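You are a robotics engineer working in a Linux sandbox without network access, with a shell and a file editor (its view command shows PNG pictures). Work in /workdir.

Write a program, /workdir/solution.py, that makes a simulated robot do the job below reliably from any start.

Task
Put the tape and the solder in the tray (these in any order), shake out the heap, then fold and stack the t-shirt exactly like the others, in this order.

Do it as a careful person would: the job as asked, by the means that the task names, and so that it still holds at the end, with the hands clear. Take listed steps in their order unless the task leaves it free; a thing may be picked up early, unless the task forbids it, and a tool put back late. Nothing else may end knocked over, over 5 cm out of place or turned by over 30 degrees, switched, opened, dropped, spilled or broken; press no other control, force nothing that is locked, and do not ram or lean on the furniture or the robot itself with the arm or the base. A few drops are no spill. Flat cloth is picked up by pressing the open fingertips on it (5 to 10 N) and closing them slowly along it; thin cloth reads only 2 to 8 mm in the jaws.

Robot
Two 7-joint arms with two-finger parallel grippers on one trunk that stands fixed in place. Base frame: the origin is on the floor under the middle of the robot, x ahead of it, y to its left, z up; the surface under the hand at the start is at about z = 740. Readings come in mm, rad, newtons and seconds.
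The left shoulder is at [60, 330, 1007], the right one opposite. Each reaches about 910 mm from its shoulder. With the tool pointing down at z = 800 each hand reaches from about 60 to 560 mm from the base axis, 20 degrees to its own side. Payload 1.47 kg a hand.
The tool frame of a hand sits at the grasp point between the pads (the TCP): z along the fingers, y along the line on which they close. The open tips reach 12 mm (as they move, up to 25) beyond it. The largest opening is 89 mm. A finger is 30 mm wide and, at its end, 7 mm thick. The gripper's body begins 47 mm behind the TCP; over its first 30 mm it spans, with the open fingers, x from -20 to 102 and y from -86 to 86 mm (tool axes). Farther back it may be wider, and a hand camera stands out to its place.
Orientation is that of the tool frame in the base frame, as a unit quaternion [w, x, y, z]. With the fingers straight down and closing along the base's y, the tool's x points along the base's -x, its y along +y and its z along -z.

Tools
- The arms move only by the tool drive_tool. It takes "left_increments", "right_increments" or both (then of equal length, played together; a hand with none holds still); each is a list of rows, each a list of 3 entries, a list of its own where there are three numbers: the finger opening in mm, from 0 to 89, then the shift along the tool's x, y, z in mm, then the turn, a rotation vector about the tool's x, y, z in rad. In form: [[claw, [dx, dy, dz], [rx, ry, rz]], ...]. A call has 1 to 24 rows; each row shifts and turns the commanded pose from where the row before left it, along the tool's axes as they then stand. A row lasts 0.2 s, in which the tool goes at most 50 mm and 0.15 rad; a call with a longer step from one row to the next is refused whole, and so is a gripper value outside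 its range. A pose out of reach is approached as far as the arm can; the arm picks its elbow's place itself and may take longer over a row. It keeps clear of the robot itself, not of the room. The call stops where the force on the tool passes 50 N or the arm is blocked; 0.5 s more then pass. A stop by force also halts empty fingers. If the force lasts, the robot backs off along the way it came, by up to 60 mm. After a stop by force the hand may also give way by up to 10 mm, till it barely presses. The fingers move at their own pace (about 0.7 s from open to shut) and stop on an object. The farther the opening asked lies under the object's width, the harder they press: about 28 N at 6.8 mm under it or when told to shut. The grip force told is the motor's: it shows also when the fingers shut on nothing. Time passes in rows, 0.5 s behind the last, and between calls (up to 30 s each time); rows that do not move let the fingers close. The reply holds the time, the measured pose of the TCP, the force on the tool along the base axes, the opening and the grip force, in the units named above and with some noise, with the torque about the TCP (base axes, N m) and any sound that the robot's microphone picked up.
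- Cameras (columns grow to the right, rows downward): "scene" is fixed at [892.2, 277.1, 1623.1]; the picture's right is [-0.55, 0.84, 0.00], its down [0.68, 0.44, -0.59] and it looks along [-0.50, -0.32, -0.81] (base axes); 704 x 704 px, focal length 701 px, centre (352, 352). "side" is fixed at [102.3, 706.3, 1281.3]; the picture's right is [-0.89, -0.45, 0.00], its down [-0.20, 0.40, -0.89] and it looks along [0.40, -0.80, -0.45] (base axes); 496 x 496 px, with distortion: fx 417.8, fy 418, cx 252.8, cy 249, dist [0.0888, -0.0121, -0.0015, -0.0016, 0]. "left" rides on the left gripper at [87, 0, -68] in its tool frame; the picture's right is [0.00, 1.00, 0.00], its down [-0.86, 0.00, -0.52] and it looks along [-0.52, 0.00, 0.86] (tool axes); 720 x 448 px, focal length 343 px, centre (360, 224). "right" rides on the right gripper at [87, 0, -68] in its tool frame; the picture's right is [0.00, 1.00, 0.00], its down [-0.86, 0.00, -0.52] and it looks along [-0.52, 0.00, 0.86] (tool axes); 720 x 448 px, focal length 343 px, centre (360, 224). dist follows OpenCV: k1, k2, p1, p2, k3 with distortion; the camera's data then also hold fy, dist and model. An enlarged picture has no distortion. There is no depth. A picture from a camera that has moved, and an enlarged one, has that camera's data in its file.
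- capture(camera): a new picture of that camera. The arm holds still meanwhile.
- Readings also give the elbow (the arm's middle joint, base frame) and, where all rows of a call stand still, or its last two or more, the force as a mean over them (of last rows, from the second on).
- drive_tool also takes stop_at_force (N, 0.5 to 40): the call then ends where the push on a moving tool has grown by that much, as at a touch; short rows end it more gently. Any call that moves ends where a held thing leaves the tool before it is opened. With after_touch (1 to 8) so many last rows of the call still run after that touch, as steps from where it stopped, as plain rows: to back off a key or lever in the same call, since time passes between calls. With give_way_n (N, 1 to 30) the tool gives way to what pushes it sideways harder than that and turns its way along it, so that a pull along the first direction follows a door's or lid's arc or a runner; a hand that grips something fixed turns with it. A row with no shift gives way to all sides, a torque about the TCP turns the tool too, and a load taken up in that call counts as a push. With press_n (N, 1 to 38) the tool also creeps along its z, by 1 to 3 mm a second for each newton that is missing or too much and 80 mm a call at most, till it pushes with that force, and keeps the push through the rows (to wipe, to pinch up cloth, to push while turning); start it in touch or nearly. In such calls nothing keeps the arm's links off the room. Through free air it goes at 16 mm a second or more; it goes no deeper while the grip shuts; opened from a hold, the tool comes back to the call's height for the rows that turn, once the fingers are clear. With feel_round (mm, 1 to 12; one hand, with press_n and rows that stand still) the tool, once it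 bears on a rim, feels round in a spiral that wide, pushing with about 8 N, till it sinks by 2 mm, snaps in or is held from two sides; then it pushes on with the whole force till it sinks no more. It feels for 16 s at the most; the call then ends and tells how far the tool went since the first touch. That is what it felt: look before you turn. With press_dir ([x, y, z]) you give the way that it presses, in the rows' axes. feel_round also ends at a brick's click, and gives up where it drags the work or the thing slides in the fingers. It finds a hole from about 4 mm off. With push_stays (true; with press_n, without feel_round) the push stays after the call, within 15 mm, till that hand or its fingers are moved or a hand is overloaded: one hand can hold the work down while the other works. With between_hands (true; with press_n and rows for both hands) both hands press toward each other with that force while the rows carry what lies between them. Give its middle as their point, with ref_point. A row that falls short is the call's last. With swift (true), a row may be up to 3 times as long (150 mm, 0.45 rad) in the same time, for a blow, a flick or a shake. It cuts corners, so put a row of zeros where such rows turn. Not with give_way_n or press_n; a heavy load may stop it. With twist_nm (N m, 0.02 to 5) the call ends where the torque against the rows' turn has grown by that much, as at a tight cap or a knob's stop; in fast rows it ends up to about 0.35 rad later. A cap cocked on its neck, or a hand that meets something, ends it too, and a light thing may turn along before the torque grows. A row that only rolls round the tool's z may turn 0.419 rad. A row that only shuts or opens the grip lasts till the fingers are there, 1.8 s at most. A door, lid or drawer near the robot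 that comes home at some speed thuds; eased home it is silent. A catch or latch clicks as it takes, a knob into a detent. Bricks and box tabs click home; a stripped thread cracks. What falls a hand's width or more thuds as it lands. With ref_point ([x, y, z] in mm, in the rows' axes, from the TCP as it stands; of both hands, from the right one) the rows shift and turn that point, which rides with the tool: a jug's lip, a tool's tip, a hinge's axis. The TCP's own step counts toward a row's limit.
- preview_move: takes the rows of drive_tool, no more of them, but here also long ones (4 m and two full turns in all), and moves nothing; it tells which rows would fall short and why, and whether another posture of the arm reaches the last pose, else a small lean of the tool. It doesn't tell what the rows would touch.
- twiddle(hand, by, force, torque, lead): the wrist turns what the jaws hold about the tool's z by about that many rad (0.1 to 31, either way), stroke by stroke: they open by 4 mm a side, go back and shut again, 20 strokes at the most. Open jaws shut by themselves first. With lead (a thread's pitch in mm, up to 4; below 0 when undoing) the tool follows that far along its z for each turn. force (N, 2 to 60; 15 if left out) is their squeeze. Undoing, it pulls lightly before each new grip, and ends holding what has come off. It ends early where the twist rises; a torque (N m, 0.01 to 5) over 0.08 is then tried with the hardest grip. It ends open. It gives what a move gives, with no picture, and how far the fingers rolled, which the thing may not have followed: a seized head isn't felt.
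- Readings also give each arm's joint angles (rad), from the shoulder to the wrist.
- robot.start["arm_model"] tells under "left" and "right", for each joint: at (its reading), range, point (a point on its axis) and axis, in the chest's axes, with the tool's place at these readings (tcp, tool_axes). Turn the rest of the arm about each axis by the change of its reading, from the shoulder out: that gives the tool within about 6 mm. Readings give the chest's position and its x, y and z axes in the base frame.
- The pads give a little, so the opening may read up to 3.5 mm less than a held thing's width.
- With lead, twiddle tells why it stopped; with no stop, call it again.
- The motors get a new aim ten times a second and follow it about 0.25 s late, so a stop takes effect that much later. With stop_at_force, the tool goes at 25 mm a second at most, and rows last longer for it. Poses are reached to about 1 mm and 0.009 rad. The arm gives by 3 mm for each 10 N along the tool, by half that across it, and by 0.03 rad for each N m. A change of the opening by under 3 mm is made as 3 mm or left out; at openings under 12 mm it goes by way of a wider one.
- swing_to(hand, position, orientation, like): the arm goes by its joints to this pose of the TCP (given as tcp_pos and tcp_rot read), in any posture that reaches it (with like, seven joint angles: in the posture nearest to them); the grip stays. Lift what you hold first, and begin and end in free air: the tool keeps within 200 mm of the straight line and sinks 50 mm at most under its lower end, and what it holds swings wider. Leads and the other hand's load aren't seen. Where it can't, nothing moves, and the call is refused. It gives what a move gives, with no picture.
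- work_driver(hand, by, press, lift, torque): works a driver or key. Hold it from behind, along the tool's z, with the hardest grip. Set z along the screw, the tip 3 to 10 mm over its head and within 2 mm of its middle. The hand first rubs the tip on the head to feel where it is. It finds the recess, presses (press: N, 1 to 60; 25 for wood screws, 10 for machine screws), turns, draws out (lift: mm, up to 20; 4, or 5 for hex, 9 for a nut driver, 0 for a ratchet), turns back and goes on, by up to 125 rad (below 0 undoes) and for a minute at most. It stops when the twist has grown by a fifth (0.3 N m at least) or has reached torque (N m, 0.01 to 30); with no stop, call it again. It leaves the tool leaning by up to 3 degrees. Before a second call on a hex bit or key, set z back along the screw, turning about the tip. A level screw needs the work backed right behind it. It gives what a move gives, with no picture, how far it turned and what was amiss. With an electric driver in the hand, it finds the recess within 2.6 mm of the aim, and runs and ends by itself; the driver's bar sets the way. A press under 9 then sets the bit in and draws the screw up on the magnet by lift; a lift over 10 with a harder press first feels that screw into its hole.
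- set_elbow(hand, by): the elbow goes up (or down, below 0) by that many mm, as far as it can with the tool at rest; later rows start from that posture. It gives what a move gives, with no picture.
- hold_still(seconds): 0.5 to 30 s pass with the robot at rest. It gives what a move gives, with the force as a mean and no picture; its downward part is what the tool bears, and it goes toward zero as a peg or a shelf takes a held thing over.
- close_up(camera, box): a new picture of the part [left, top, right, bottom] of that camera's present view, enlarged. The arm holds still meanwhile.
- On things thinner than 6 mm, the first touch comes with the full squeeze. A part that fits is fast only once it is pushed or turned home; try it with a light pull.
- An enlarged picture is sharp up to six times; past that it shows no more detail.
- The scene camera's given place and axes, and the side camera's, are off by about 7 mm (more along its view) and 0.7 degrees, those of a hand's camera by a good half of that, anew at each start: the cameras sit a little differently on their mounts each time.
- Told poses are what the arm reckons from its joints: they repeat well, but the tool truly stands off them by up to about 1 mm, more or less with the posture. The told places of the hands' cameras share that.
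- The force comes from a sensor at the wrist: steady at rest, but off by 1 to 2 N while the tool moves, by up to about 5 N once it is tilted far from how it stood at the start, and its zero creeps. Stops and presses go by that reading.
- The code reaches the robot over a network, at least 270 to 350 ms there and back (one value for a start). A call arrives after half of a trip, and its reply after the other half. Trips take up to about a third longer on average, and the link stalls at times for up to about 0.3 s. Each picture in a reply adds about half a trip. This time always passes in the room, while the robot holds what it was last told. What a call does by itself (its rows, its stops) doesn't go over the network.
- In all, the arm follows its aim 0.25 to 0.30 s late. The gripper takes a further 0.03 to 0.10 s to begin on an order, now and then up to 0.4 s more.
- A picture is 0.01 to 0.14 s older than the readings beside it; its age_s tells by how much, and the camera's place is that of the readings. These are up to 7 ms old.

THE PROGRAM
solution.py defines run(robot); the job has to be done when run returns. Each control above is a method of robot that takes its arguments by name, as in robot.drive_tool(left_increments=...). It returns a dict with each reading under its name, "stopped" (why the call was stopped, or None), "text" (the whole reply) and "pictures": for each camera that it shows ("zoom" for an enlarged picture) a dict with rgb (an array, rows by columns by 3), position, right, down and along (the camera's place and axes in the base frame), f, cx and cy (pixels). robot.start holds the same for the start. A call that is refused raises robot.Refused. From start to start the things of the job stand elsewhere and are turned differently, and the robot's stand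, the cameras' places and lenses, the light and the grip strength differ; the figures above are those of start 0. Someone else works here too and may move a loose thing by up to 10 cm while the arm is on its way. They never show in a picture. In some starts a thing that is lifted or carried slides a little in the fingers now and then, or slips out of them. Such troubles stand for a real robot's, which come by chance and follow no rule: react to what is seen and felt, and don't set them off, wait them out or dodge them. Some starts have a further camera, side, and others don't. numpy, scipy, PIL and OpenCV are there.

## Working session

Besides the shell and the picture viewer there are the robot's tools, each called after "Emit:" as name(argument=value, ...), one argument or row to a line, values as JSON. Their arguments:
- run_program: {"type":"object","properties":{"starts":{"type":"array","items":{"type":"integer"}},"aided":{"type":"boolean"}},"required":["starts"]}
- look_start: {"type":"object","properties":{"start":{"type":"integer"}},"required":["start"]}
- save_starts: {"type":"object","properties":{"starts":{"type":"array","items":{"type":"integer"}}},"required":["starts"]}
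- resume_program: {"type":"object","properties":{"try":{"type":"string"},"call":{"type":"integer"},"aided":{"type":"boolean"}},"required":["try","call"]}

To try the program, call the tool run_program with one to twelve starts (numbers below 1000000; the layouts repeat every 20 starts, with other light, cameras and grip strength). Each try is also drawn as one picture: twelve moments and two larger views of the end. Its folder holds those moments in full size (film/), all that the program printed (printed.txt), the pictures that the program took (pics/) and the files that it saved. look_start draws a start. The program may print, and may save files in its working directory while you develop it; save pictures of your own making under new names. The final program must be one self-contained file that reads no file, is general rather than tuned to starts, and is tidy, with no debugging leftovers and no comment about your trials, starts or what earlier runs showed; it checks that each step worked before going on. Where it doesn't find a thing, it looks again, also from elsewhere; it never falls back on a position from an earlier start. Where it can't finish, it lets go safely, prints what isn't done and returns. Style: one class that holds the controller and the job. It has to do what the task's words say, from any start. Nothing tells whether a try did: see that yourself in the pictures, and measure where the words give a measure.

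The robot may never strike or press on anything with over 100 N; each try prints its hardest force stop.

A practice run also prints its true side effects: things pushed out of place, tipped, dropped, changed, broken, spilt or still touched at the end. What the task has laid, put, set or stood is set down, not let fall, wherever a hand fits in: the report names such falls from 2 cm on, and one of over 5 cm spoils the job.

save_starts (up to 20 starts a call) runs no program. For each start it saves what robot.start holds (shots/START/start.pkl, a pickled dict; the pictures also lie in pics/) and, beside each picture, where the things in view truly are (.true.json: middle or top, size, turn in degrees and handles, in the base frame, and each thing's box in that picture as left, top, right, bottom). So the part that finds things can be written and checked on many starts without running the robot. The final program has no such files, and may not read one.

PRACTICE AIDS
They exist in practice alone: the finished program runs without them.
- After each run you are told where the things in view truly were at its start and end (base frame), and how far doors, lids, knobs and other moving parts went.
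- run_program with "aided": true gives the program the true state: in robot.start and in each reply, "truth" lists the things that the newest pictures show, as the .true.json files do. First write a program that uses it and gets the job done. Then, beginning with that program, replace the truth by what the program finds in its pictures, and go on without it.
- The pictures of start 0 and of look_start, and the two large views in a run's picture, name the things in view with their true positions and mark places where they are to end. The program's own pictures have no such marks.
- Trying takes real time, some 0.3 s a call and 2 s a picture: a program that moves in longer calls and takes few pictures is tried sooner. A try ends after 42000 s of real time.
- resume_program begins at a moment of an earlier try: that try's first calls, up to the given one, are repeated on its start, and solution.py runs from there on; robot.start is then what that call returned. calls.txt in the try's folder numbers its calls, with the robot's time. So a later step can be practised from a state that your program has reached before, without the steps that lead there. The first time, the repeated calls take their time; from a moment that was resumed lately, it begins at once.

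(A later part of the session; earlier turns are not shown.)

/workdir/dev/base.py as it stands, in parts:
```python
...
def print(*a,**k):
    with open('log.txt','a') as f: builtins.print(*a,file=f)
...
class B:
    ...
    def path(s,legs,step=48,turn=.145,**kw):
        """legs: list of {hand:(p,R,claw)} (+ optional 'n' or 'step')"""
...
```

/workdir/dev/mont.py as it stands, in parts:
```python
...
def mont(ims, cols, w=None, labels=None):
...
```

```bash
cd /workdir && sed -n 780,1112p dev/job.py
```

```text
                 for hand, point in zip(HANDS, points)}, step=100, swift=True)
        self.pinch_pair(points, 50)

    def take_sleeves(self, points):
        """Take both sleeves, the first with the left hand; where the arms would cross, by a change of hands."""
        if points[0][1] - points[1][1] > -60 and all(
                norm(point - SHOULDER[hand][:2]) < REACH for hand, point in zip(HANDS, points)):
            self.pinch_pair(points, 44)
        else:
            self.pinch_pair(points[::-1], 44)
            self.change_hands(225)

    def shake(self, top, reach):
        """Lift the shirt by two corners and draw it taut; gives legs that shake it, and a maker of further legs."""
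        twists = self.span()[3]
        self.go(*self.hoist(top, 90, reach), step=80, swift=True)
        radius = self.tauten(240) / 2 - 5

        def leg(x, z, step):
            return self.pair([x, MIDLINE, z], 90, radius, twists, step=step)

        corners = {hand: top + [0, radius * SIDE[hand], 0] for hand in HANDS}
        return radius, leg, [leg(*top[::2], 50), *self.shakes(corners, 2)]

    def lay_out(self):
        """Shake the shirt by its cuffs and lay it toward the robot; gives the corners of its hem."""
        _, leg, shakes = self.shake(np.array([520, MIDLINE, 1440]), 260)
        self.go(*shakes, leg(670, 1420, 52), leg(820, 1380, 54), leg(825, 1330, 55), leg(800, 1260, 80),
                leg(650, 1130, 70), leg(480, 950, 85), leg(400, TABLE + 36, 60), swift=True)
        self.check_hold(*HANDS)
        self.let_go(*HANDS)
        return self.hem_grips(self.survey()[0])

    def hem_grips(self, mask):
        hem = np.percentile(PLAN[mask][:, 0], 97)
        tips = [self.tip_near(mask, [hem, MIDLINE + 240 * side], 45 * side, 120) for side in (1, -1)]
        if np.any(abs(tips[0] - tips[1] - [0, 470]) > [130, 80]):
            raise Trouble("the corners of the hem do not lie free")
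        return [self.in_reach(hand, self.inside(mask, tip, 24)[0]) for hand, tip in zip(HANDS, tips)]

    def drape(self):
        """Shake the shirt by its hem, let it hang before the table and draw it up over the edge like a tablecloth."""
        radius, leg, shakes = self.shake(np.array([340, MIDLINE, 1470]), 195)
        way = ((240, 1290), (420, 1220), (590, 1060), (730, 880))
        ends = [np.array([HEM - 26, MIDLINE + SIDE[hand] * radius]) for hand in HANDS]
        leans = [self.pinch_lean(hand, end, 0) for hand, end in zip(HANDS, ends)]
        self.go(*shakes, leg(240, 1470, 25), *(leg(x, z, 45) for x, z in way),
                *({hand: self.touching(end, *lean, 0, lift) for hand, end, lean in zip(HANDS, ends, leans)}
                  for lift in (25, 6)), step=40, swift=True)
        self.check_hold(*HANDS)
        self.let_go(*HANDS)

    def flat_shape(self, mask):
        """The shape of the shirt if it lies flat and straight, hem away, with at most its sleeves' ends turned in."""
        if mask.sum() * CELL ** 2 < 295000:
            return None
        shape = np.array([HEM - 350, MIDLINE, 90, 0, 900])
        for _ in range(2):
            across, up = self.on_shirt(self.outline(mask), shape)
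            sides = [(abs(up - 190) < 150) & (across * side > 0) for side in (1, -1)]
            hem = (abs(across) < 120) & (up < 150)
            if min(part.sum() for part in sides + [hem]) < 60:
                return None
            slope, offset = np.mean([np.polyfit(up[part], across[part], 1) for part in sides], 0)
            middle = 350 + np.median(up[hem])
            centre = self.placed([offset + slope * middle, middle], shape)
            shape = np.array([*centre, shape[2] - np.degrees(slope), 0, 900])
        across, up = self.on_shirt(PLAN, shape)
        model = self.layers(shape, ORIGIN, CELL, mask.shape) > 0
        sleeves = model & (abs(across) > PATTERN["armpit"][0]) & (up > 350)
        wrong = (model != mask) & (PLAN[..., 0] > NEAR_EDGE) & ~sleeves
        smooth = ndimage.distance_transform_edt(wrong).max() * CELL < 21
        in_place = abs(shape[2] - 90) < 6 and np.all(abs(self.placed([0, 0], shape) - [HEM - 8, MIDLINE]) < 32)
        return shape if smooth and in_place and min(across[mask].max(), -across[mask].min()) > 260 else None

    def face_down(self, shape, letters):
        """Whether the part of a shape that is not turned over by its crease shows the shirt's back."""
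        print_turned_over = np.array([0, 140]) @ unit(shape[3]) > shape[4]
        return (letters > 1500) == print_turned_over

    def shake_out(self):
        """Shake the shirt out until it lies ready for folding, face down; gives its mask and its shape."""
        troubled, misses = False, 0
        for _ in range(24):
            mask, letters = self.survey()
            shape = self.flat_shape(mask)
            if shape is not None and letters < 1500:
                return mask, shape
            shape, match = self.fit_shape(mask) if shape is None else (shape, 1)
            sleeves = self.sleeve_ends(mask, shape) if match > 0.75 else []
            try:
                if match > 0.86 and len(sleeves) == 2 and norm(sleeves[0] - sleeves[1]) > 560 and not troubled:
                    order = 1 if self.face_down(shape, letters) else -1
                    self.take_sleeves([self.inside(mask, tip, 20)[0] for tip in sleeves[::order]])
                    self.pinch_pair(self.lay_out(), 44)
                    self.drape()
                    misses = 0
                else:
                    misses += 1
                    self.shake_loose(mask, self.loose_corners(mask, sleeves)[misses % 2 if misses > 2 else 0])
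                troubled = False
            except Trouble as trouble:
                print(f"shaking out: {trouble}")
                troubled = True
                self.set_down()
        raise Trouble("the shirt would not lie flat")

    # ---------------------------------------------------------------- folding

    def turn_over(self, starts, ends, leans, lift=8, most=300):
        """Carry what the hands hold from its starts to its ends, just so high that the cloth below hangs slack."""
        legs = []
        for part, rise in ((0.5, 0.46), (0.66, 0.34), (1, 0)):
            legs.append({})
            for hand, end in ends.items():
                start, (goal, axes, _) = at(starts[hand], TABLE + 30), self.touching(end, *leans[hand], 0, lift)
                turn = Rotation.from_matrix(self.axes(hand).T @ axes).as_rotvec() * part ** 2
                legs[-1][hand] = (start + (goal - start) * part + [0, 0, min(most, rise * norm(goal - start))],
                                  self.axes(hand) @ Rotation.from_rotvec(turn).as_matrix(), None)
        self.go(*legs, step=40)
        self.check_hold(*ends)

    def fold_side(self, mask, shape, side):
        """Fold a side of the flat shirt in, with its sleeve, by the corner of the hem and the sleeve's end."""
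        far, near = HANDS[::side]
        out, up = unit(shape[2]) * side, unit(shape[2] + 90)
        sleeve = self.tip_near(mask, self.placed([320 * side, 520], shape), heading(out + 0.4 * up), 90)
        corner = self.tip_near(mask, self.placed([PATTERN["hem"][0] * side, 0], shape), heading(out - up))
        grips = {far: corner - out * 12 + up * 20, near: self.inside(mask, sleeve, 18)[0]}
        ends = {hand: grips[hand] + out * (2 * (SIDE_CREASE[side] - (grips[hand] - shape[:2]) @ out) + slack)
                for hand, slack in ((far, 0), (near, 58))}
        nearer = self.in_reach(far, ends[far]) - ends[far]
        grips[far], ends[far] = grips[far] + nearer, ends[far] + nearer
        self.pinch({near: (grips[near], heading(out))}, 40,
                   before=[{near: ([400, -40 * side, 950], tool(80 * side, 5), None), "step": 90}], over=70)
        way = [{near: (at(grips[near] + (ends[near] - grips[near]) * part, TABLE + z), tool(heading(out), 40), None)}
               for part, z in ((0.17, 85), (0.34, 100), (0.5, 85))]
        self.pinch({far: (grips[far], shape[2] - 90)}, 40, -1.5, {far: -out}, way)
        self.call("set_elbow", hand=far, by=100)
        self.turn_over(grips, ends, {far: self.pinch_lean(far, ends[far], shape[2] - 90), near: (heading(out), 22)},
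                       most=105)
        self.let_go(far, sweep=-out * 10)
        aside = np.array([640, 260 * side, 1000])
        self.move(far, aside, self.easy(far, aside), step=90, swift=True)
        self.let_go(near)

    def fold_hem(self, mask, shape, slant):
        """Fold the lower part of the narrowed shirt up onto its shoulders, about a line of the given slant."""
        up, grips, drift, ends = unit(shape[2] + 90), {}, {}, {}
        for hand in HANDS:
            out = unit(shape[2]) * SIDE[hand]
            tip = self.tip_near(mask, self.placed([SIDE[hand] * FOLDED[1] / 2, 0], shape), heading(out - up))
            grips[hand], drift[hand] = self.in_reach(hand, tip - out * 14 + up * 18), -out
            across, above = self.on_shirt(grips[hand], shape)
            ends[hand] = grips[hand] - out * 18 + up * 2 * (HEM_CREASE + slant * across - above)
        self.pinch({hand: (grips[hand], shape[2] - 90) for hand in HANDS}, 44, 1, drift)
        starts, leans = {hand: self.pos(hand) for hand in HANDS}, {hand: (shape[2] - 90, 10) for hand in HANDS}
        self.turn_over(starts, ends, leans, 30)
        self.let_go(*HANDS)

    def side_edge(self, mask, shape, side):
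        """How far from the shirt's middle its edge runs on one side: at the least and at the most."""
        across, up = self.on_shirt(self.outline(mask), shape)
        edge = side * across[(side * across > 60) & (up > 60) & (up < 570)]
        if not len(edge):
            raise Trouble("the shirt was drawn aside")
        return np.percentile(edge, [5, 98])

    def fold(self, mask, shape):
        """Fold the flat shirt to the size of those on the pile; gives its mask."""
        across, up = self.on_shirt(self.outline(mask), shape)
        hem = (abs(across) < 200) & (up < 100)
        slant = np.polyfit(across[hem], up[hem], 1)[0] / 2
        for side in (1, -1):
            self.fold_side(mask, shape, side)
            mask, _ = self.survey()
            least, most = self.side_edge(mask, shape, side)
            if least < FOLDED[1] / 2 - 45 or most > SIDE_CREASE[side] + 30:
                raise Trouble("a side did not fold straight")
        self.fold_hem(mask, shape, slant)
        mask, _ = self.survey()
        if mask.sum() * CELL ** 2 > 1.1 * np.prod(FOLDED):
            raise Trouble("the hem did not fold over")
        return mask

    # ---------------------------------------------------------------- stacking

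    def push_pile(self, goal, goal_angle):
        """Push the pile by its side, with both fingertips, until it is seen at the goal."""
        for attempt in range(7):
            centre, angle, size = self.find_pile()
            way = goal - centre
            if norm(way) < 18 + attempt:
                return
            slant = wrap(heading(way) - angle, 90)
            inward = heading(way) - slant
            depth = FOLDED[int(abs(wrap(inward - angle, 180)) > 45)] / 2
            end = goal - way / norm(way) * (80 if norm(way) > 150 else 0)
            turn = np.clip(goal_angle - angle, -norm(way) / 18, norm(way) / 18)
            # On the wall's side the hand leans over the pile; elsewhere its tips reach in under the top shirt.
            if abs(inward - 90) < 45:
                lean = tool(0, -18) @ Rotation.from_euler("x", -6, degrees=True).as_matrix()
                low, contact, clear = 28, 5, 11 + 2 * attempt
            else:
                lean = tool(180, -10)
                low, contact, clear = 23, 13, 41

            def behind(middle, turn, gap, lift):
                point = middle - turned([depth + contact + gap, depth * np.tan(np.radians(slant))], inward + turn)
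                axes = Rotation.from_euler("z", inward + turn, degrees=True).as_matrix() @ lean
                return {"right": (at(point, TABLE + low + lift), axes, 76)}

            with self.trying("pile"):
                self.go(behind(centre, 0, -120, 240), behind(centre, 0, clear, 100), behind(centre, 0, clear, 55))
                if not self.go(behind(centre, 0, clear, 25), step=8, stop_at_force=4):
                    raise Trouble("the fingers met something")
                self.go(behind(centre, 0, clear, 0), behind(centre, 0, 0, 0), behind(end, turn, 0, 0),
                        behind(end, turn, 20, 0), dict(behind(end, turn, 20, 130), step=48), step=22)
                self.pile = (end, angle + turn, size)
        raise Trouble("the pile could not be brought to its place")

    def stack(self, mask):
        """Hang the folded shirt by its fold and lay it onto the pile, the collar first."""
        cloth, points = PLAN[mask], []
        for hand in HANDS:
            tip = self.tip_near(mask, cloth.mean(0) + [170, 140 * SIDE[hand]], 45 * SIDE[hand], 120)
            y = SIDE[hand] * (np.max(SIDE[hand] * cloth[cloth[:, 0] > tip[0] - 35, 1]) - 24)
            points.append(np.array([cloth[abs(cloth[:, 1] - y) < 3, 0].max() - 17, y]))
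        across = heading(points[0] - points[1])
        self.pinch({hand: (point, across + 180) for hand, point in zip(HANDS, points)},
                   60, 4, {hand: unit(across + 90) for hand in HANDS})
        start, across, radius, twists = self.span()
        centre, angle, _ = self.pile
        end = centre - unit(angle) * (FOLDED[0] / 2 - 43)
        legs = [self.pair(start + [-40, 0, 150], across, radius, twists),
                self.pair(at(start[:2] - [20, 0], PILE_TOP + 420), across, radius + 2, twists)]
        # The shirt lands turned over, so a slant of its fold is mirrored.
        landing = angle + 90 - 0.65 * (across - 90)
        descent = ((335, 410, 36), (335, 360, 12), (280, 315, 20), (185, 222, 25), (85, 125, 25), (0, 45, 25))
        for out, height, step in descent:
            middle = at(end + unit(angle) * out, PILE_TOP + height)
            legs.append(self.pair(middle, landing, radius + 2, twists, step=step))
        self.go(*legs)
        self.check_hold(*HANDS)
        self.let_go(*HANDS)

    def flaws(self):
        """Look at the shirt on the pile; names the ways in which it does not lie like the others."""
        centre, angle, _ = self.pile
        self.go({"left": ([440, 150, 1150], tool(-10, 30), None)},
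                {"right": (at(centre - [45, 0], 1210), tool(0, 32), 89)}, step=90, swift=True)
        picture = self.picture("right")
        cloth, letters = (self.plan(picture, layer, PILE_TOP + 16) > 0.5 for layer in ("cloth", "letters"))
        mask = ndimage.binary_fill_holes(self.blobs(ndimage.binary_opening(cloth, iterations=3), 1)[0])
        letters = turned(PLAN[letters & ndimage.binary_erosion(mask, iterations=12)] - centre, -angle)
        if len(letters) < 300:
            return ["its front does not show"]
        edge = turned(self.outline(mask) - centre, -angle)
        low, high = edge.min(0), edge.max(0)
        sides = [np.median(side * edge[(abs(edge[:, 0]) < 140) & (side * edge[:, 1] > 0), 1]) for side in (1, -1)]
        along, across = (np.percentile(letters, 2, 0) + np.percentile(letters, 98, 0)) / 2
        slant = np.polyfit(letters[:, 1], letters[:, 0], 1)[0]
        beyond = np.array([high, -low]) - np.divide(FOLDED, 2)
        # The limits are tighter than those of a neat fold, to leave room for errors of measurement.
        checks = {"it is not the size of the others": np.all(abs(high - low - FOLDED) < 17.5),
                  "its edges are not over theirs": -20 < beyond.min() and beyond.max() < 14,
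                  "something sticks out": max(high[1] - sides[0], -low[1] - sides[1]) < 12.5,
                  "it is not square": abs(slant) < 0.1 and mask.sum() * CELL ** 2 > 0.865 * np.prod(high - low + CELL),
                  "its collar is out of place": abs(along) < 24 and abs(across - (sides[0] - sides[1]) / 2) < 15}
        return [flaw for flaw, absent in checks.items() if not absent]

    def clear_pile(self):
        """Lift the shirt off the pile, or away from its side, and put it down on the free part of the table."""
        centre, angle, _ = self.pile
        grip, lift = (centre - unit(angle) * 110, angle), PILE_TOP - TABLE + 4
        with suppress(Trouble):
            mask, _ = self.survey()
            if mask.sum() * CELL ** 2 > 20000:
                grip, lift = self.inside(mask, self.loose_corners(mask, [])[0], 20), 0
        self.move("left", [420, 420, 1150], tool(0, 30), step=90, swift=True)
        self.pinch({"right": grip}, 70, lift)
        self.go(*({"right": (point, self.easy("right", point), None)}
                  for point in (at(self.pos("right"), 1050), at(self.pos("right"), 1330), np.array([480, -60, 1480]))))
        self.check_hold("right")
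        self.set_down()

    # ---------------------------------------------------------------- the job

    def do_shirt(self):
        """Shake out, fold and stack the shirt, starting over until it lies neatly on the pile."""
        fetched = False
        for _ in range(6):
            with self.trying("shirt"):
                if fetched:
                    self.clear_pile()
                    self.push_pile(*self.pile_home)
                    fetched = False
                mask = self.fold(*self.shake_out())
                fetched = True
                self.push_pile(np.array([475, self.outline(mask)[:, 1].min() - 195]), 8)
                self.stack(self.survey()[0])
                flaws = self.flaws()
                if not flaws:
                    return
                raise Trouble(", ".join(flaws))
            self.set_down()
        raise Trouble("the shirt is not neatly folded and stacked")

    def run(self):
        """Do the steps in their order, then put back what had to be moved to make room."""
        undone = ["putting the tape and the solder in the tray", "shaking out, folding and stacking the t-shirt"]
        with self.trying("giving up"):
            self.calibrate("left", [480, 300, 1080], 0)
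            self.calibrate("right", [450, -200, 1100], 20)
            self.stow()
            undone.pop(0)
            self.pile_home = self.find_pile()[:2]
            self.tray_home = self.find_tray(self.tray[0])
            self.slide_tray(*TRAY_PARKED)
            self.do_shirt()
            undone.pop(0)
        for thing, put_back, home in (("pile", self.push_pile, self.pile_home),
                                      ("tray", self.slide_tray, self.tray_home)):
            if home:
                undone.append(f"putting the {thing} back")
                with self.trying("giving up"):
                    put_back(*home)
                    undone.pop()
        print("Not done: " + "; ".join(undone) if undone else "The job is done.")


def run(robot):
    Job(robot).run()
```

```bash
cd /workdir && cat dev/sol_full.py && echo ------- && cat dev/devjob.py && echo ------- && ls runs | tail -15 && sed -n 125,175p runs/045_start72/calls.txt | cut -c1-200 && cat dev/fv.py
```

```text
import sys; sys.path.insert(0,'/workdir/dev')
from devjob import *
def run(robot):
    j=Dev(robot); j.cap=1000; log('start',time.strftime('%H:%M:%S'))
    try: j.run()
    except Capped: log('## capped')
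    j.call('capture',camera='scene'); log('end',time.strftime('%H:%M:%S'))
-------
import sys,time,pickle,builtins,os
sys.path.insert(0,'/workdir/dev')
import job
from job import *
import show
def log(*a):
    with open('log.txt','a') as f: builtins.print(*a,file=f)
def say(*a): builtins.print(*a); log('##',*a)
job.print=say
def I(v): return np.round(np.asarray(v,float)).astype(int).tolist()
class Dev(Job):
    def __init__(s,robot,load=None):
        super().__init__(robot); s.t0=s.t=time.time(); s.n=0; s.k=0; s.truth=robot.start.get('truth')
        if load:
            s.__dict__.update(pickle.load(open(f'/workdir/runs/{load}/state.pkl','rb'))); s.save()
            for h in HANDS: s.claw[h]=0 if s.width(h)<12 else s.width(h)
    def save(s): pickle.dump({k:getattr(s,k) for k in ('pile','pile_home','tray','tray_home','wood','mount')},open('state.pkl','wb'))
    def call(s,control,**a):
        r=super().call(control,**a); t=time.time(); s.n+=1; s.truth=r.get('truth') or s.truth
        who=[f.function for f in __import__('inspect').stack()[1:7] if f.function not in('drive','go','move','call','<genexpr>','<listcomp>','drag')][:2]
        if 'left_tcp_pos' in r:
            hands=[h for h in HANDS if h+'_increments' in a or a.get('hand')==h] or HANDS
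            extra=[l[:230] for l in r['text'].split('\n') if not l.startswith(('clock','left_','right_','chest','stopped')) and 'allow a turn' not in l]
            log(s.n,'/'.join(who[::-1]),len(a.get(hands[0]+'_increments',[])),'r%.0f(+%.0f) c%.1f'%(t-s.t0,t-s.t,r['clock']),(r['stopped'] or '')[:80],' | '.join('%s%s w%.1f F%s q%s'%(h[0],I(s.pos(h)),s.width(h),I(r[h+'_wrist_force']),np.round(r[h+'_joint angles'],1).tolist()) for h in hands).replace(', ',','),extra or '')
        else:
            log(s.n,control,a,'+%.0f'%(t-s.t))
            for x in r.get('truth') or []:
                if x['name']=='red t-shirt' and x['neck']!=getattr(s,'neck',0): s.neck=x['neck']; log('    ',{k:(I(v) if isinstance(v,list) else v) for k,v in x.items() if k in('own_corners','neck','lies_open','top_z')})
        s.t=t; return r
    def thing(s,name): return [t for t in s.truth or [] if t['name']==name and 'centre' in t]
    def shirt_mask(s,pics):
        m,L=super().shirt_mask(pics); s.mask=m; s.im=show.rgbplan(s,pics); s.k+=1; s.shape=None; s.pts=[]; s.draw(); log('   mask',s.k,'area',m.sum()*4,'letters',L); return m,L
    def draw(s):
        if hasattr(s,'im'): cv2.imwrite('see%02d.png'%s.k,show.draw(s,s.im,s.mask,s.shape,s.pts))
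    def fit_shape(s,m):
        sh,q=super().fit_shape(m); s.shape=sh; s.draw(); log('   fit',I(sh),round(q,3)); return sh,q
    def pinch(s,grips,*a,**k):
        if hasattr(s,'im'): s.pts+=[g[0] for g in grips.values()]; s.draw()
        log('   pinch',{h:(I(g[0]),I(g[1]),I(s.pinch_lean(h,*g))) for h,g in grips.items()},a[:1]); return super().pinch(grips,*a,**k)
    def tauten(s,*a,**k):
        g=super().tauten(*a,**k); log('   taut',g); return g
    def find_pile(s,*a):
        p=super().find_pile(*a); log('   pile',I(p[0]),round(p[1],1),I(p[2]),[(I(t['centre']),t.get('turn')) for t in s.truth or [] if 'folded' in t['name'] and 'centre' in t]); return p
    def calibrate(s,h,*a):
        super().calibrate(h,*a); log('   mount',h,np.round(s.mount[h],1).tolist())
    def spot_tray(s,p):
        r=super().spot_tray(p)
        if r is not None: log('   tray',I(r[0]),I(r[1]),[(I(t['centre']),t.get('turn')) for t in s.truth or [] if 'tray' in t['name'] and 'centre' in t])
        return r
    def spot_small(s,p,n):
        r=super().spot_small(p,n); log('   small',n,None if r is None else I(r),[I(t['centre']) for t in s.truth or [] if n in t['name'] and 'centre' in t]); return r
    def side_edge(s,*a):
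        e=super().side_edge(*a); log('   edge',a[2],I(e)); return e
    def flat_shape(s,m):
        r=super().flat_shape(m)
        if r is not None: s.shape=r; s.draw(); log('   flat',np.round(r,1).tolist())
        return r
    def flaws(s):
        f=super().flaws(); log('## stacked',f); return f
    cap=1e9
    def survey(s):
        if s.now['clock']>s.cap: raise Capped
        s.save(); return super().survey()
class Capped(Exception): pass
-------
044_start61
044_start62
044_start63
045_start64
045_start65
045_start66
045_start67
045_start68
045_start69
045_start70
045_start71
045_start72
045_start73
045_start74
045_start75
125 280.5 s drive_tool
126 282.3 s drive_tool
127 284.1 s drive_tool
128 287.0 s drive_tool
129 288.4 s hold_still
130 288.8 s capture
131 289.3 s capture
132 292.4 s drive_tool
133 294.2 s drive_tool
134 298.2 s swing_to
135 300.0 s drive_tool
136 304.7 s swing_to
137 307.7 s drive_tool
138 312.6 s drive_tool
139 314.2 s drive_tool
140 316.9 s drive_tool
141 318.2 s hold_still
142 318.6 s capture
143 319.1 s capture
144 322.4 s drive_tool
145 322.7 s capture
146 328.2 s drive_tool
147 330.2 s drive_tool
148 335.3 s drive_tool
149 337.4 s drive_tool
150 337.7 s capture
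151 342.7 s drive_tool
152 344.8 s drive_tool
153 347.9 s drive_tool
154 349.9 s drive_tool
155 350.3 s capture
156 352.6 s drive_tool
157 353.9 s hold_still
158 354.3 s capture
159 354.8 s capture
160 358.0 s drive_tool
161 361.3 s drive_tool
162 367.0 s drive_tool
163 372.2 s drive_tool
164 374.7 s drive_tool
165 378.5 s drive_tool
166 378.8 s capture
167 380.8 s drive_tool
168 381.2 s capture
169 386.4 s drive_tool
170 388.5 s drive_tool
171 394.0 s drive_tool
172 395.9 s drive_tool
173 396.2 s capture
174 401.0 s drive_tool
175 403.0 s drive_tool
import sys; sys.path.insert(0,'/workdir/dev')
from folds import *
R=get(sorted({a[:3] for a in sys.argv[2:]})); ims=[];labs=[]
for a in sys.argv[2:]:
    for r in R:
        if r['run']==a.replace(':','_start'):
            for im in r['ims'][:5]:
                v=np.ascontiguousarray(im[::-1,::-1])[60:420,10:410]; ims.append(np.clip((v/255.)**1.1*340,0,255).astype(np.uint8)); labs.append(r['run'])
cv2.imwrite(sys.argv[1],mont(ims,5,390,labs))
```

View /workdir/view/g.png

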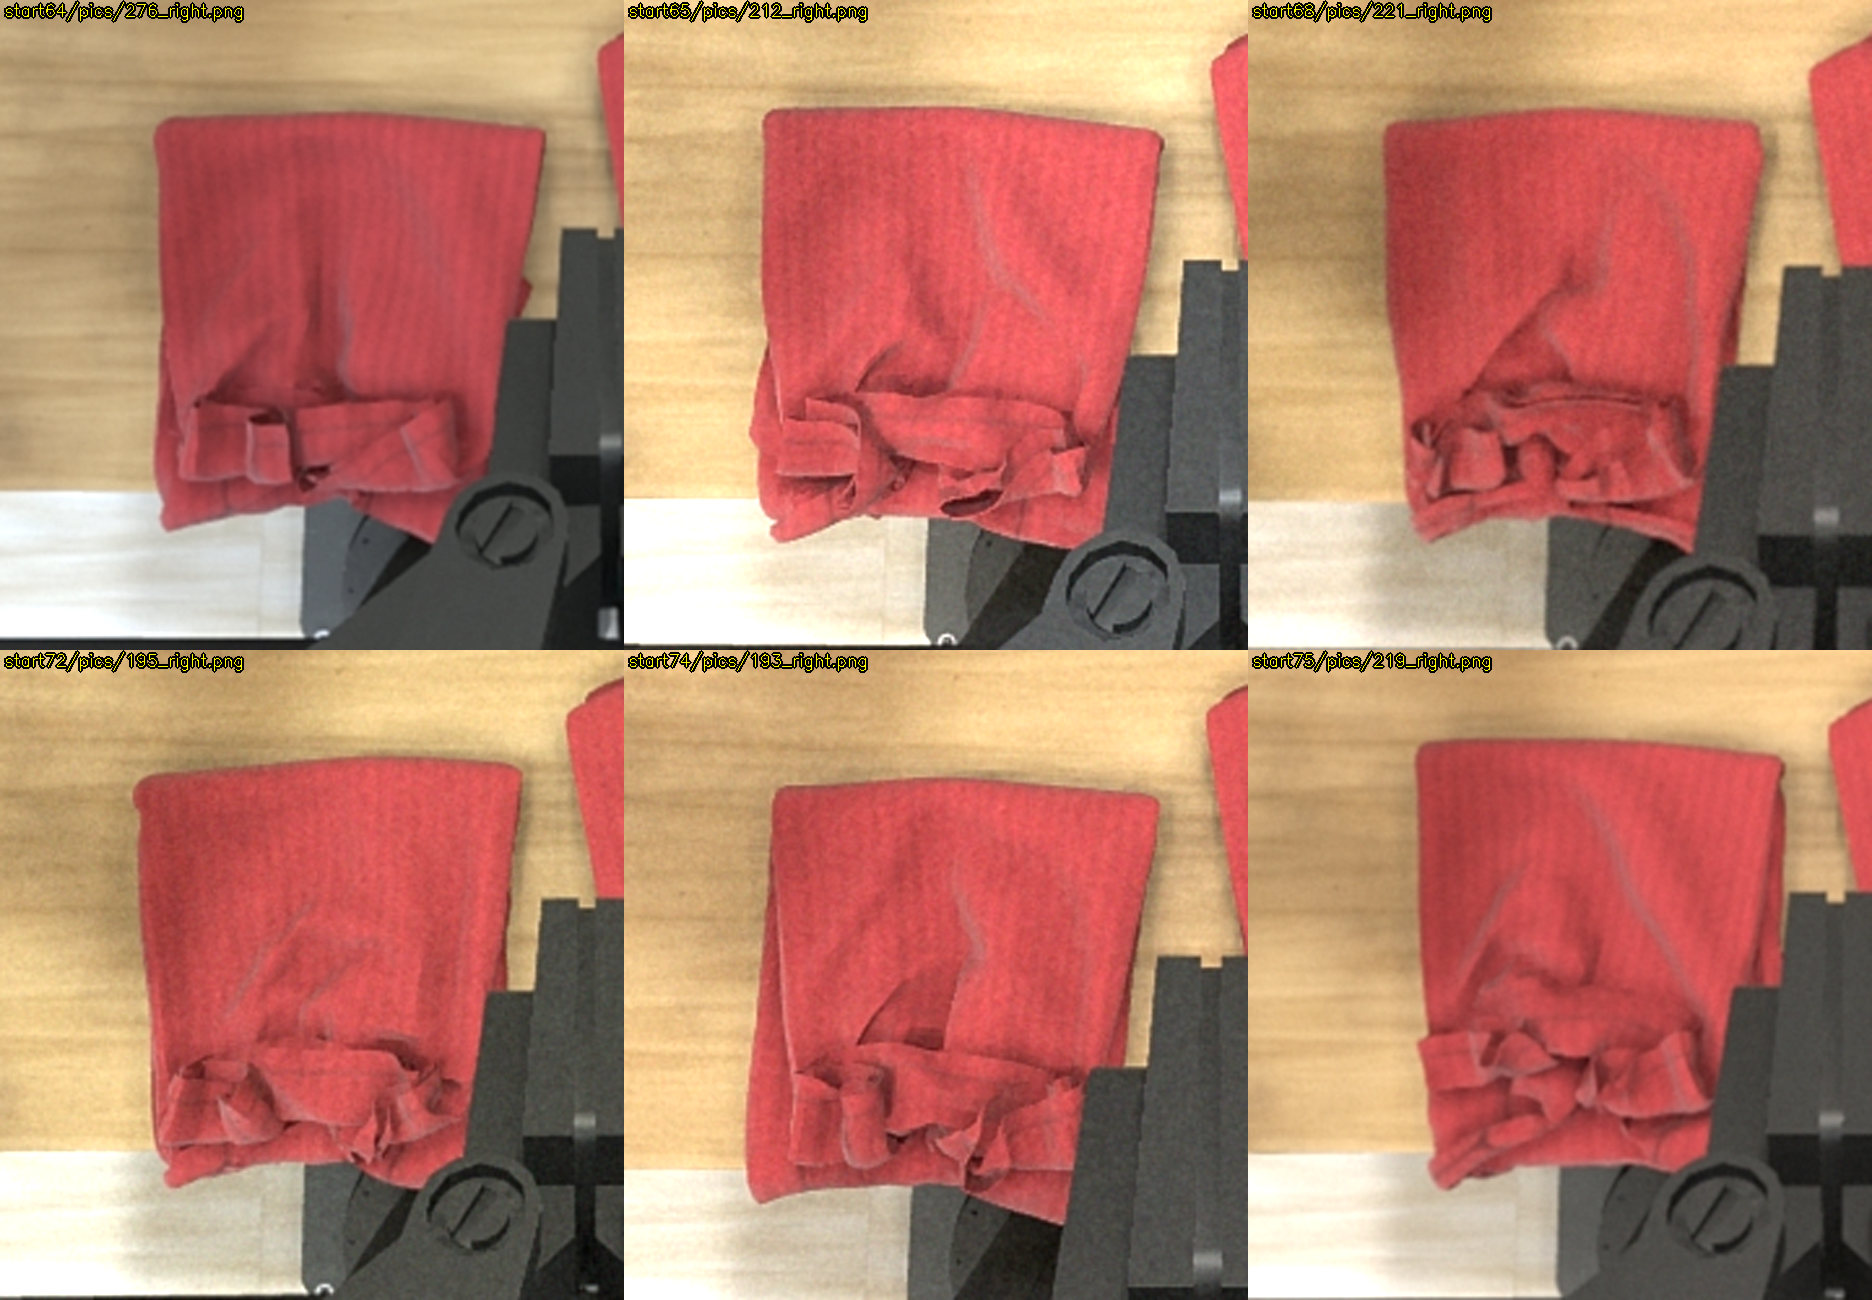

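```bash
cd /workdir && ls runs/045_start72 runs/045_start72/film && ls runs/045_start72/pics | tail -20 && cat dev/stacks.py && cat dev/ends.py && cat dev/mont.py
```

```text
runs/045_start72:
calls.txt
film
film.png
pics
printed.txt
solution.py

runs/045_start72/film:
00_0s.png
01_23s.png
02_42s.png
03_65s.png
04_93s.png
05_117s.png
06_148s.png
07_190s.png
08_246s.png
09_313s.png
10_367s.png
11_451s.png
191_right.json
191_right.png
194_left.json
194_left.png
195_right.json
195_right.png
203_right.json
203_right.png
205_right.json
205_right.png
211_right.json
211_right.png
217_right.json
217_right.png
221_left.json
221_left.png
231_left.json
231_left.png
240_left.json
240_left.png
"""stacks.py out batch...: overlay and measures of every stacking (no log needed)"""
import sys; sys.path.insert(0,'/workdir/dev')
from over import *
from neat import fine, print_of, I
import glob, os, json
def stackings(d):
    fs=sorted(glob.glob(d+'/pics/*_right.png')); P=[np.array(json.load(open(f[:-3]+'json'))['position']) if 0 else load(f)['position'] for f in fs]
    near=[abs(p[2]-1313)<9 and -500<p[1]<-240 for p in P]; sur=[p[2]>1350 and abs(p[1]+210)<30 for p in P]
    return [(fs[i],fs[i+2]) for i in range(len(fs)-2) if near[i] and sur[i+1] and near[i+2]]
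if __name__=='__main__':
    ims=[];labs=[]
    for d in sorted(sum((glob.glob('runs/'+b+'*') for b in sys.argv[2:]),[])):
        for i,pr in enumerate(stackings(d)):
            j=Job(Fake()); p0,p1=(j.sorted_colours(load(f),'right') for f in pr); got=pile_of(j,p0)
            if got is None: print(d,'no pile'); continue
            c,a,sz=got; _,w0,t0=print_of(j,p0,c,a,779); m1,w1,t1=print_of(j,p1,c,a,795)
            Q=np.argwhere(m1)-[250,220]; rows=[Q[Q[:,0]==x][:,1] for x in range(-140,140,5)]; rows=[q for q in rows if len(q)]
            le,ri=np.array([q.max() for q in rows]),np.array([-q.min() for q in rows])
            print(d[5:],i,'pile',I(c),round(a,1),I(sz),'tilt %.1f'%(t1-t0),'print',I(w1-w0),'far',Q[:,0].max(),'near',-Q[:,0].min(),'L',I([np.median(le),Q[:,1].max()]),'R',I([np.median(ri),-Q[:,1].min()]),'rect',I(sorted(cv2.minAreaRect(Q.astype(np.float32))[1])))
            im=frame_view(p1,c,a,790); im=np.clip((im/255.)**1.15*330,0,255).astype(np.uint8)
            for m,col in ((0,(255,255,0)),(25,(0,255,255))):
                h=np.array([186,143])+m; cv2.rectangle(im,(int((220-h[1])/.8),int((250-h[0])/.8)),(int((220+h[1])/.8),int((250+h[0])/.8)),col,1)
            ims.append(im[20:-20,30:-30]); labs.append(d[5:]+'.%d'%i)
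    cv2.imwrite(sys.argv[1],mont(ims,5,380,labs))
"""ends.py out batch truthfile: the last picture of the pile against the pile's true place"""
import sys; sys.path.insert(0,'/workdir/dev')
from over import *
from neat import fine, print_of, I
import glob, os, json
def mount(d):
    fs=sorted(glob.glob(d+'/pics/*_right.png'))[1:3]; j=Job(Fake()); it=iter(fs)
    j.picture=lambda h: load(next(it)); j.swing=lambda *a:None
    j.calibrate('right',None,0); return j.mount['right']
if __name__=='__main__':
    T={int(l.split()[0]):list(map(float,l.split()[1:])) for l in open(sys.argv[3])}
    ims=[];labs=[]
    for d in sorted(glob.glob('runs/'+sys.argv[2]+'*')):
        s=int(d.split('start')[1]); 
        if s not in T: continue
        x,y,t=T[s]; c=np.array([x,y]); a=t+90
        p=load(sorted(glob.glob(d+'/pics/*_right.png'))[-1]); m=mount(d)
        p['position']=p['position']+m@[p[k] for k in('right','down','along')]
        j=Job(Fake()); p=j.sorted_colours(p,'right'); m1,w1,t1=print_of(j,p,c,a,790)
        Q=np.argwhere(m1)-[250,220]; rows=[Q[Q[:,0]==x][:,1] for x in range(-140,140,5)]; rows=[q for q in rows if len(q)]
        le,ri=np.array([q.max() for q in rows]),np.array([-q.min() for q in rows])
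        print(d[5:],'mount',I(m),'tilt %.1f'%t1,'print',I(w1),'far',Q[:,0].max(),'near',-Q[:,0].min(),'L',I([np.median(le),Q[:,1].max()]),'R',I([np.median(ri),-Q[:,1].min()]),'box',I(Q.max(0)-Q.min(0)),'rect',I(sorted(cv2.minAreaRect(Q.astype(np.float32))[1])))
        im=frame_view(p,c,a,790); im=np.clip((im/255.)**1.15*330,0,255).astype(np.uint8)
        for m,col in ((0,(255,255,0)),(25,(0,255,255))):
            h=np.array([186,143])+m; cv2.rectangle(im,(int((220-h[1])/.8),int((250-h[0])/.8)),(int((220+h[1])/.8),int((250+h[0])/.8)),col,1)
        ims.append(im[20:-20,30:-30]); labs.append(d[5:])
    cv2.imwrite(sys.argv[1],mont(ims,4,400,labs))
import sys, cv2, numpy as np
def mont(ims, cols, w=None, labels=None):
    out=[]
    for i,im in enumerate(ims):
        if isinstance(im,str): im=cv2.imread(im)
        if im.ndim==2: im=cv2.cvtColor(im,cv2.COLOR_GRAY2BGR)
        if w: im=cv2.resize(im,(w,int(im.shape[0]*w/im.shape[1])),interpolation=cv2.INTER_AREA)
        im=im.copy()
        if labels: cv2.putText(im,str(labels[i]),(4,16),0,0.55,(0,0,0),3);cv2.putText(im,str(labels[i]),(4,16),0,0.55,(0,255,255),1)
        out.append(im)
    H=max(o.shape[0] for o in out);W=max(o.shape[1] for o in out)
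    rows=(len(out)+cols-1)//cols
    M=np.zeros((rows*H,cols*W,3),np.uint8)
    for i,o in enumerate(out): M[(i//cols)*H:(i//cols)*H+o.shape[0],(i%cols)*W:(i%cols)*W+o.shape[1]]=o
    return M
if __name__=='__main__':
    out,cols,w=sys.argv[1],int(sys.argv[2]),int(sys.argv[3]); fs=sys.argv[4:]
    cv2.imwrite(out,mont(fs,cols,w,['/'.join(f.split('/')[-3:]).replace('pics/','')[:-4] for f in fs]))
```

```bash
cd /workdir && python - <<'E'
import cv2,glob,sys
sys.path.insert(0,'dev')
from mont import mont
ims=[];labs=[]
for s in (64,65,68,72,74,75):
    f=sorted(glob.glob(f'runs/045_start{s}/film/*.png'))[-1]
    im=cv2.imread(f); print(im.shape)
    ims.append(im); labs.append(str(s))
cv2.imwrite('view/f.png',mont(ims,3,620,labs))
E
```

```text
(400, 640, 3)
(400, 640, 3)
(400, 640, 3)
(400, 640, 3)
(400, 640, 3)
(400, 640, 3)
```

View /workdir/view/f.png

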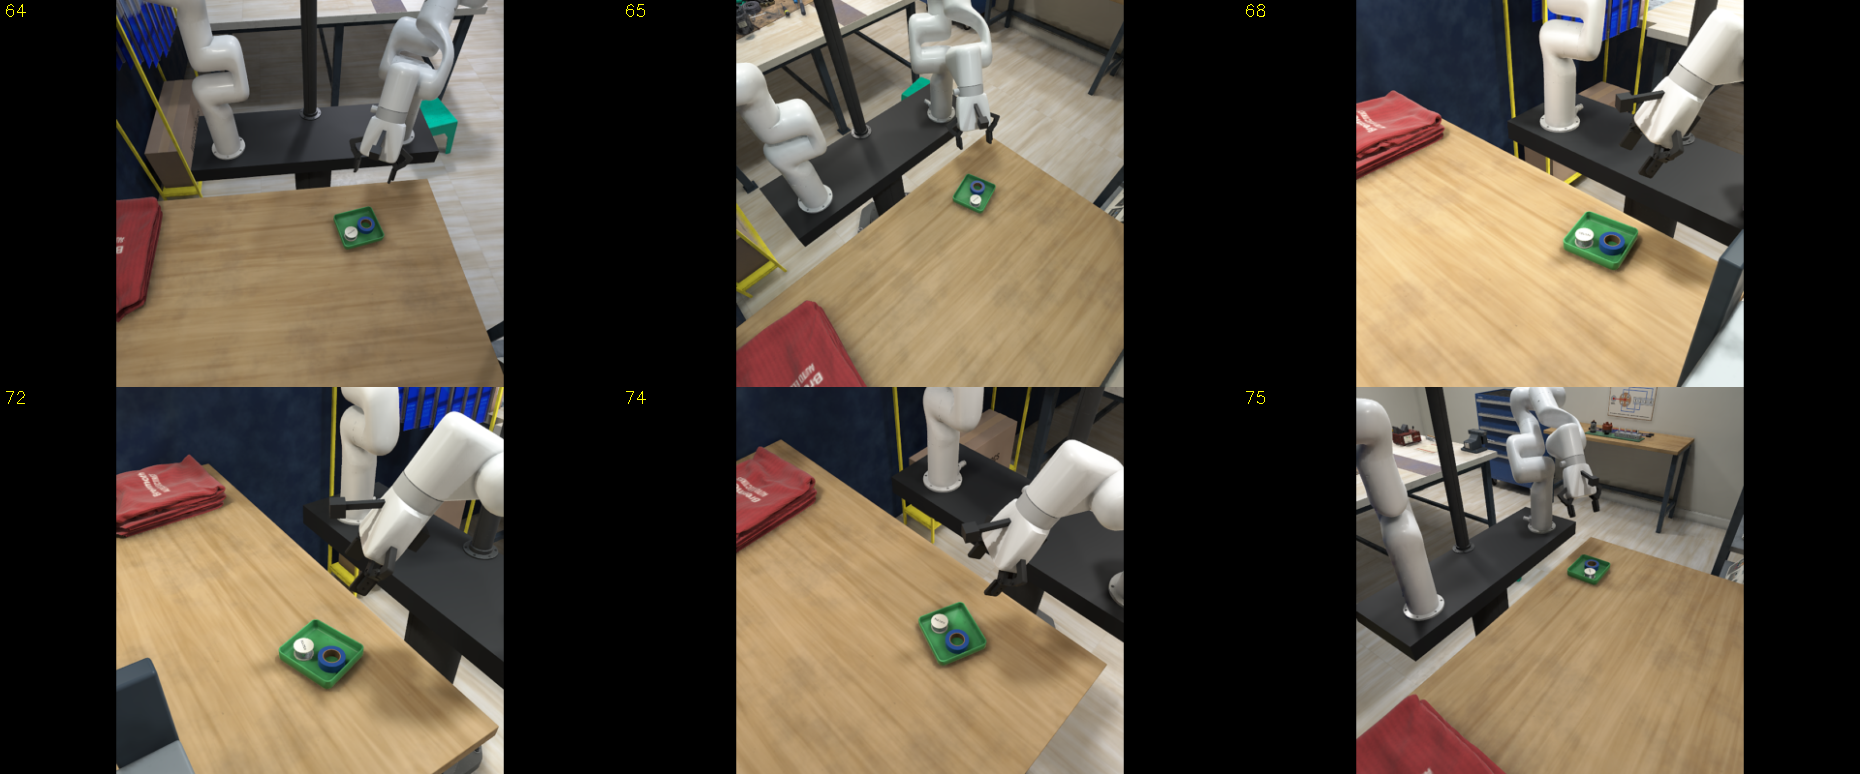

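```bash
cd /workdir && cat dev/folds.py && cat dev/over.py && cat dev/acc.py && python dev/folds.py x 045
```

```text
"""folds.py out batch [starts]: plan views of the flat shirt and its three folds, with measures"""
import sys; sys.path.insert(0,'/workdir/dev')
from over import *
from neat import I
import show, glob, os, pickle
def mounts(d):
    out={}
    for h in HANDS:
        fs=sorted(glob.glob(d+f'/pics/*_{h}.png'))[1:3]; j=Job(Fake()); it=iter(fs)
        j.picture=lambda h: load(next(it)); j.swing=lambda *a:None
        j.calibrate(h,None,0); out[h]=j.mount[h]
    return out
def pic(j,f,h,M):
    p=load(f); p['position']=p['position']+M[h]@[p[k] for k in('right','down','along')]; return j.sorted_colours(p,h)
def surveys(d):
    M=mounts(d); j=Job(Fake()); S=[]
    for g in sorted(glob.glob(d+'/pics/*_right.png'))[1:]:
        k=int(os.path.basename(g)[:3]); f=f'{d}/pics/{k-1:03d}_left.png'; P=load(g)['position']
        if 1300<P[2]<1330 and P[1]<-240:
            got=pile_of(j,pic(j,g,'right',M))
            if got is not None: j.pile=got
        elif os.path.exists(f) and P[2]>1350:
            ps=[pic(j,f,'left',M),pic(j,g,'right',M)]
            try: m,L=j.shirt_mask(ps)
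            except Trouble: continue
            S.append((k,m,L,show.rgbplan(j,ps)))
    return j,S
def folds(d):
    j,S=surveys(d); out=[]
    for i,(k,m,L,_) in enumerate(S[:-3]):
        sh=j.flat_shape(m); ar=[x[1].sum()*4 for x in S[i:i+4]]
        if sh is None or L>1500 or not(150000<ar[2]<195000 and ar[3]<118000): continue
        def line(m,lo,hi,w):
            a,u=j.on_shirt(j.outline(m),sh); s=(abs(a)<w)&(u>lo)&(u<hi); p=np.polyfit(a[s],u[s],1); return np.degrees(p[0]),p[1]
        def edges(m,ups):
            a,u=j.on_shirt(PLAN[m],sh); return np.array([[a[abs(u-x)<8].max(),a[abs(u-x)<8].min()] if (abs(u-x)<8).any() else [0,0] for x in ups])
        r={'run':d[5:]+'.%d'%len(out),'head':sh[2],'hem':line(m,-100,100,200)[0],'shape':sh,'ims':[x[3] for x in S[i:i+5]],'masks':[x[1] for x in S[i:i+5]]}
        r['fold'],r['at']=line(S[i+3][1],200,420,110); r['strip']=edges(S[i+2][1],(40,170,300,430,500,560)); r['pack']=edges(S[i+3][1],(375,430,500,560))
        out.append(r)
    return out
def get(batches):
    F='dev/folds.pkl'; D=pickle.load(open(F,'rb')) if os.path.exists(F) else {}; R=[]
    for d in sorted(sum((glob.glob('runs/'+b+'*') for b in batches),[])):
        if d not in D: D[d]=folds(d)
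        R+=D[d]
    pickle.dump(D,open(F,'wb')); return R
if __name__=='__main__':
    R=get(sys.argv[2:])
    for r in R: print(r['run'],'head %.1f hem %.1f fold %.1f@%.0f'%(r['head'],r['hem'],r['fold'],r['at']),'L',I(r['strip'][:,0]),'R',I(-r['strip'][:,1]),'pack L',I(r['pack'][:,0]),'R',I(-r['pack'][:,1]))
"""over.py out  pile_pic shirt_pic [more pairs]: shirt picture in the pile's frame with the pile's outline"""
import sys; sys.path.insert(0,'/workdir/dev')
from show import *
def frame_view(p,c,a,z,s=0.8):
    u,v=np.meshgrid(np.arange(220,-220,-s),np.arange(250,-250,-s)); P=c+turned(np.stack([v,u],-1),a)
    ray=np.dstack([P,np.full(P.shape[:2],z)])-np.array(p['position']); d=ray@np.array(p['along'])
    mx=p['f']*(ray@np.array(p['right']))/d+p['cx']-.5; my=p['f']*(ray@np.array(p['down']))/d+p['cy']-.5
    return cv2.remap(p['rgb'],mx.astype(np.float32),my.astype(np.float32),cv2.INTER_CUBIC)[...,::-1].copy()
def pile_of(j,p,z=769):
    best=None
    for blob in j.blobs(ndimage.binary_opening(j.plan(p,'cloth',z)>.5,iterations=3),3):
        c,s,a=cv2.minAreaRect(j.outline(blob).astype(np.float32))
        if 260<min(s)<350 and 340<max(s)<440: return np.array(c),wrap(a,90),np.array([max(s),min(s)])
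def overlay(f0,f1,z=785):
    j=Job(Fake()); p0,p1=(j.sorted_colours(load(f),'right') for f in (f0,f1)); c,a,sz=pile_of(j,p0)
    im=frame_view(p1,c,a,z); im=np.clip((im/255.)**1.15*330,0,255).astype(np.uint8)
    for m,col in ((0,(255,255,0)),(15,(0,255,255)),(-25,(255,128,0))):
        h=sz/2+m; cv2.rectangle(im,(int((220-h[1])/.8),int((250-h[0])/.8)),(int((220+h[1])/.8),int((250+h[0])/.8)),col,1)
    return im,sz
if __name__=='__main__':
    ims=[];labs=[]
    for f0,f1 in zip(sys.argv[2::2],sys.argv[3::2]):
        im,sz=overlay(f0,f1); ims.append(im); labs.append(f1[5:-4]+str(np.round(sz)))
    cv2.imwrite(sys.argv[1],mont(ims,3,None,labs))
"""acc.py batch...: the program's own acceptance measures for every stacking"""
import sys; sys.path.insert(0,'/workdir/dev')
from folds import *
from stacks import stackings
def measures(j,picture,centre,angle,z):
    cloth, letters = (j.plan(picture, layer, z) > 0.5 for layer in ("cloth", "letters"))
    cloth&=norm(PLAN-centre)<290
    mask = ndimage.binary_fill_holes(j.blobs(ndimage.binary_opening(cloth, iterations=3), 1)[0])
    letters = turned(PLAN[letters & ndimage.binary_erosion(mask, iterations=12)] - centre, -angle)
    edge = turned(j.outline(mask) - centre, -angle); low, high = edge.min(0), edge.max(0)
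    sides = [np.median(side * edge[(abs(edge[:, 0]) < 140) & (side * edge[:, 1] > 0), 1]) for side in (1, -1)]
    along, across = (np.percentile(letters, 2, 0) + np.percentile(letters, 98, 0)) / 2
    tilt=-np.degrees(np.polyfit(letters[:,1],letters[:,0],1)[0])
    return 'larger %s beyond %s stick %s along %.0f across %.0f tilt %.1f fill %.3f'%(I(high-low-FOLDED),I(np.array([high,-low])-np.divide(FOLDED,2)),I([high[1]-sides[0],-low[1]-sides[1]]),along,across-(sides[0]-sides[1])/2,tilt,mask.sum()*4/np.prod(high-low+2)),tilt
for d in sorted(sum((glob.glob('runs/'+b+'*') for b in sys.argv[1:]),[])):
    M=mounts(d) if d>'runs/042' else {h:np.zeros(3) for h in HANDS}
    for i,pr in enumerate(stackings(d)):
        j=Job(Fake()); p0,p1=(pic(j,f,'right',M) for f in pr); got=pile_of(j,p0)
        if got is None: continue
        print(d[5:],i,measures(j,p1,*got[:2],795)[0],'| pile tilt %.1f'%measures(j,p0,*got[:2],779)[1])
045_start64.0 head 91.0 hem -0.1 fold -2.0@349 L [118,131,135,133,133,134] R [110,118,127,125,118,109] pack L [134,133,133,136] R [144,135,131,125]
045_start65.0 head 90.9 hem -1.8 fold -3.6@335 L [118,130,138,136,135,138] R [123,131,134,128,123,122] pack L [137,134,133,140] R [151,146,133,124]
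045_start66.0 head 91.2 hem -0.9 fold -1.8@347 L [122,126,127,124,119,128] R [112,126,129,125,125,130] pack L [128,128,121,130] R [140,133,123,132]
045_start67.0 head 89.8 hem 1.0 fold 2.5@330 L [119,130,136,134,135,135] R [115,124,132,130,135,127] pack L [132,134,135,135] R [138,134,133,129]
045_start67.1 head 88.3 hem 0.8 fold 0.6@340 L [115,129,133,130,133,132] R [115,121,123,116,111,107] pack L [131,127,132,134] R [139,133,118,116]
045_start68.0 head 91.2 hem -0.3 fold 0.0@343 L [115,128,130,127,120,118] R [115,124,128,119,112,111] pack L [136,133,126,122] R [134,125,116,115]
045_start69.0 head 90.2 hem -0.7 fold -1.6@336 L [120,129,133,132,130,122] R [124,131,137,131,122,120] pack L [133,132,132,126] R [151,145,132,120]
045_start70.0 head 91.1 hem -0.8 fold 3.7@330 L [125,135,140,136,134,133] R [108,121,135,140,143,147] pack L [149,144,139,139] R [137,138,143,148]
045_start70.1 head 92.3 hem -0.9 fold -4.3@355 L [129,134,137,134,133,134] R [110,120,129,126,123,115] pack L [136,137,136,138] R [148,143,133,121]
045_start71.0 head 89.2 hem 1.3 fold 0.4@354 L [105,123,129,129,128,131] R [111,121,131,131,124,121] pack L [130,129,128,135] R [150,145,132,131]
045_start71.1 head 92.0 hem 0.0 fold 2.6@336 L [130,139,141,136,137,141] R [108,119,127,128,126,126] pack L [147,146,141,145] R [134,130,132,132]
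045_start72.0 head 91.6 hem -0.6 fold 1.2@339 L [129,135,140,138,136,133] R [99,114,124,121,117,115] pack L [142,142,142,135] R [130,125,119,115]
045_start73.0 head 90.8 hem 0.6 fold 0.1@339 L [130,132,140,136,136,137] R [98,118,130,135,134,131] pack L [147,143,138,137] R [135,139,140,139]
045_start75.0 head 90.3 hem -0.0 fold -3.6@332 L [126,127,129,124,120,118] R [108,119,129,130,132,126] pack L [130,128,124,124] R [136,134,134,128]
```

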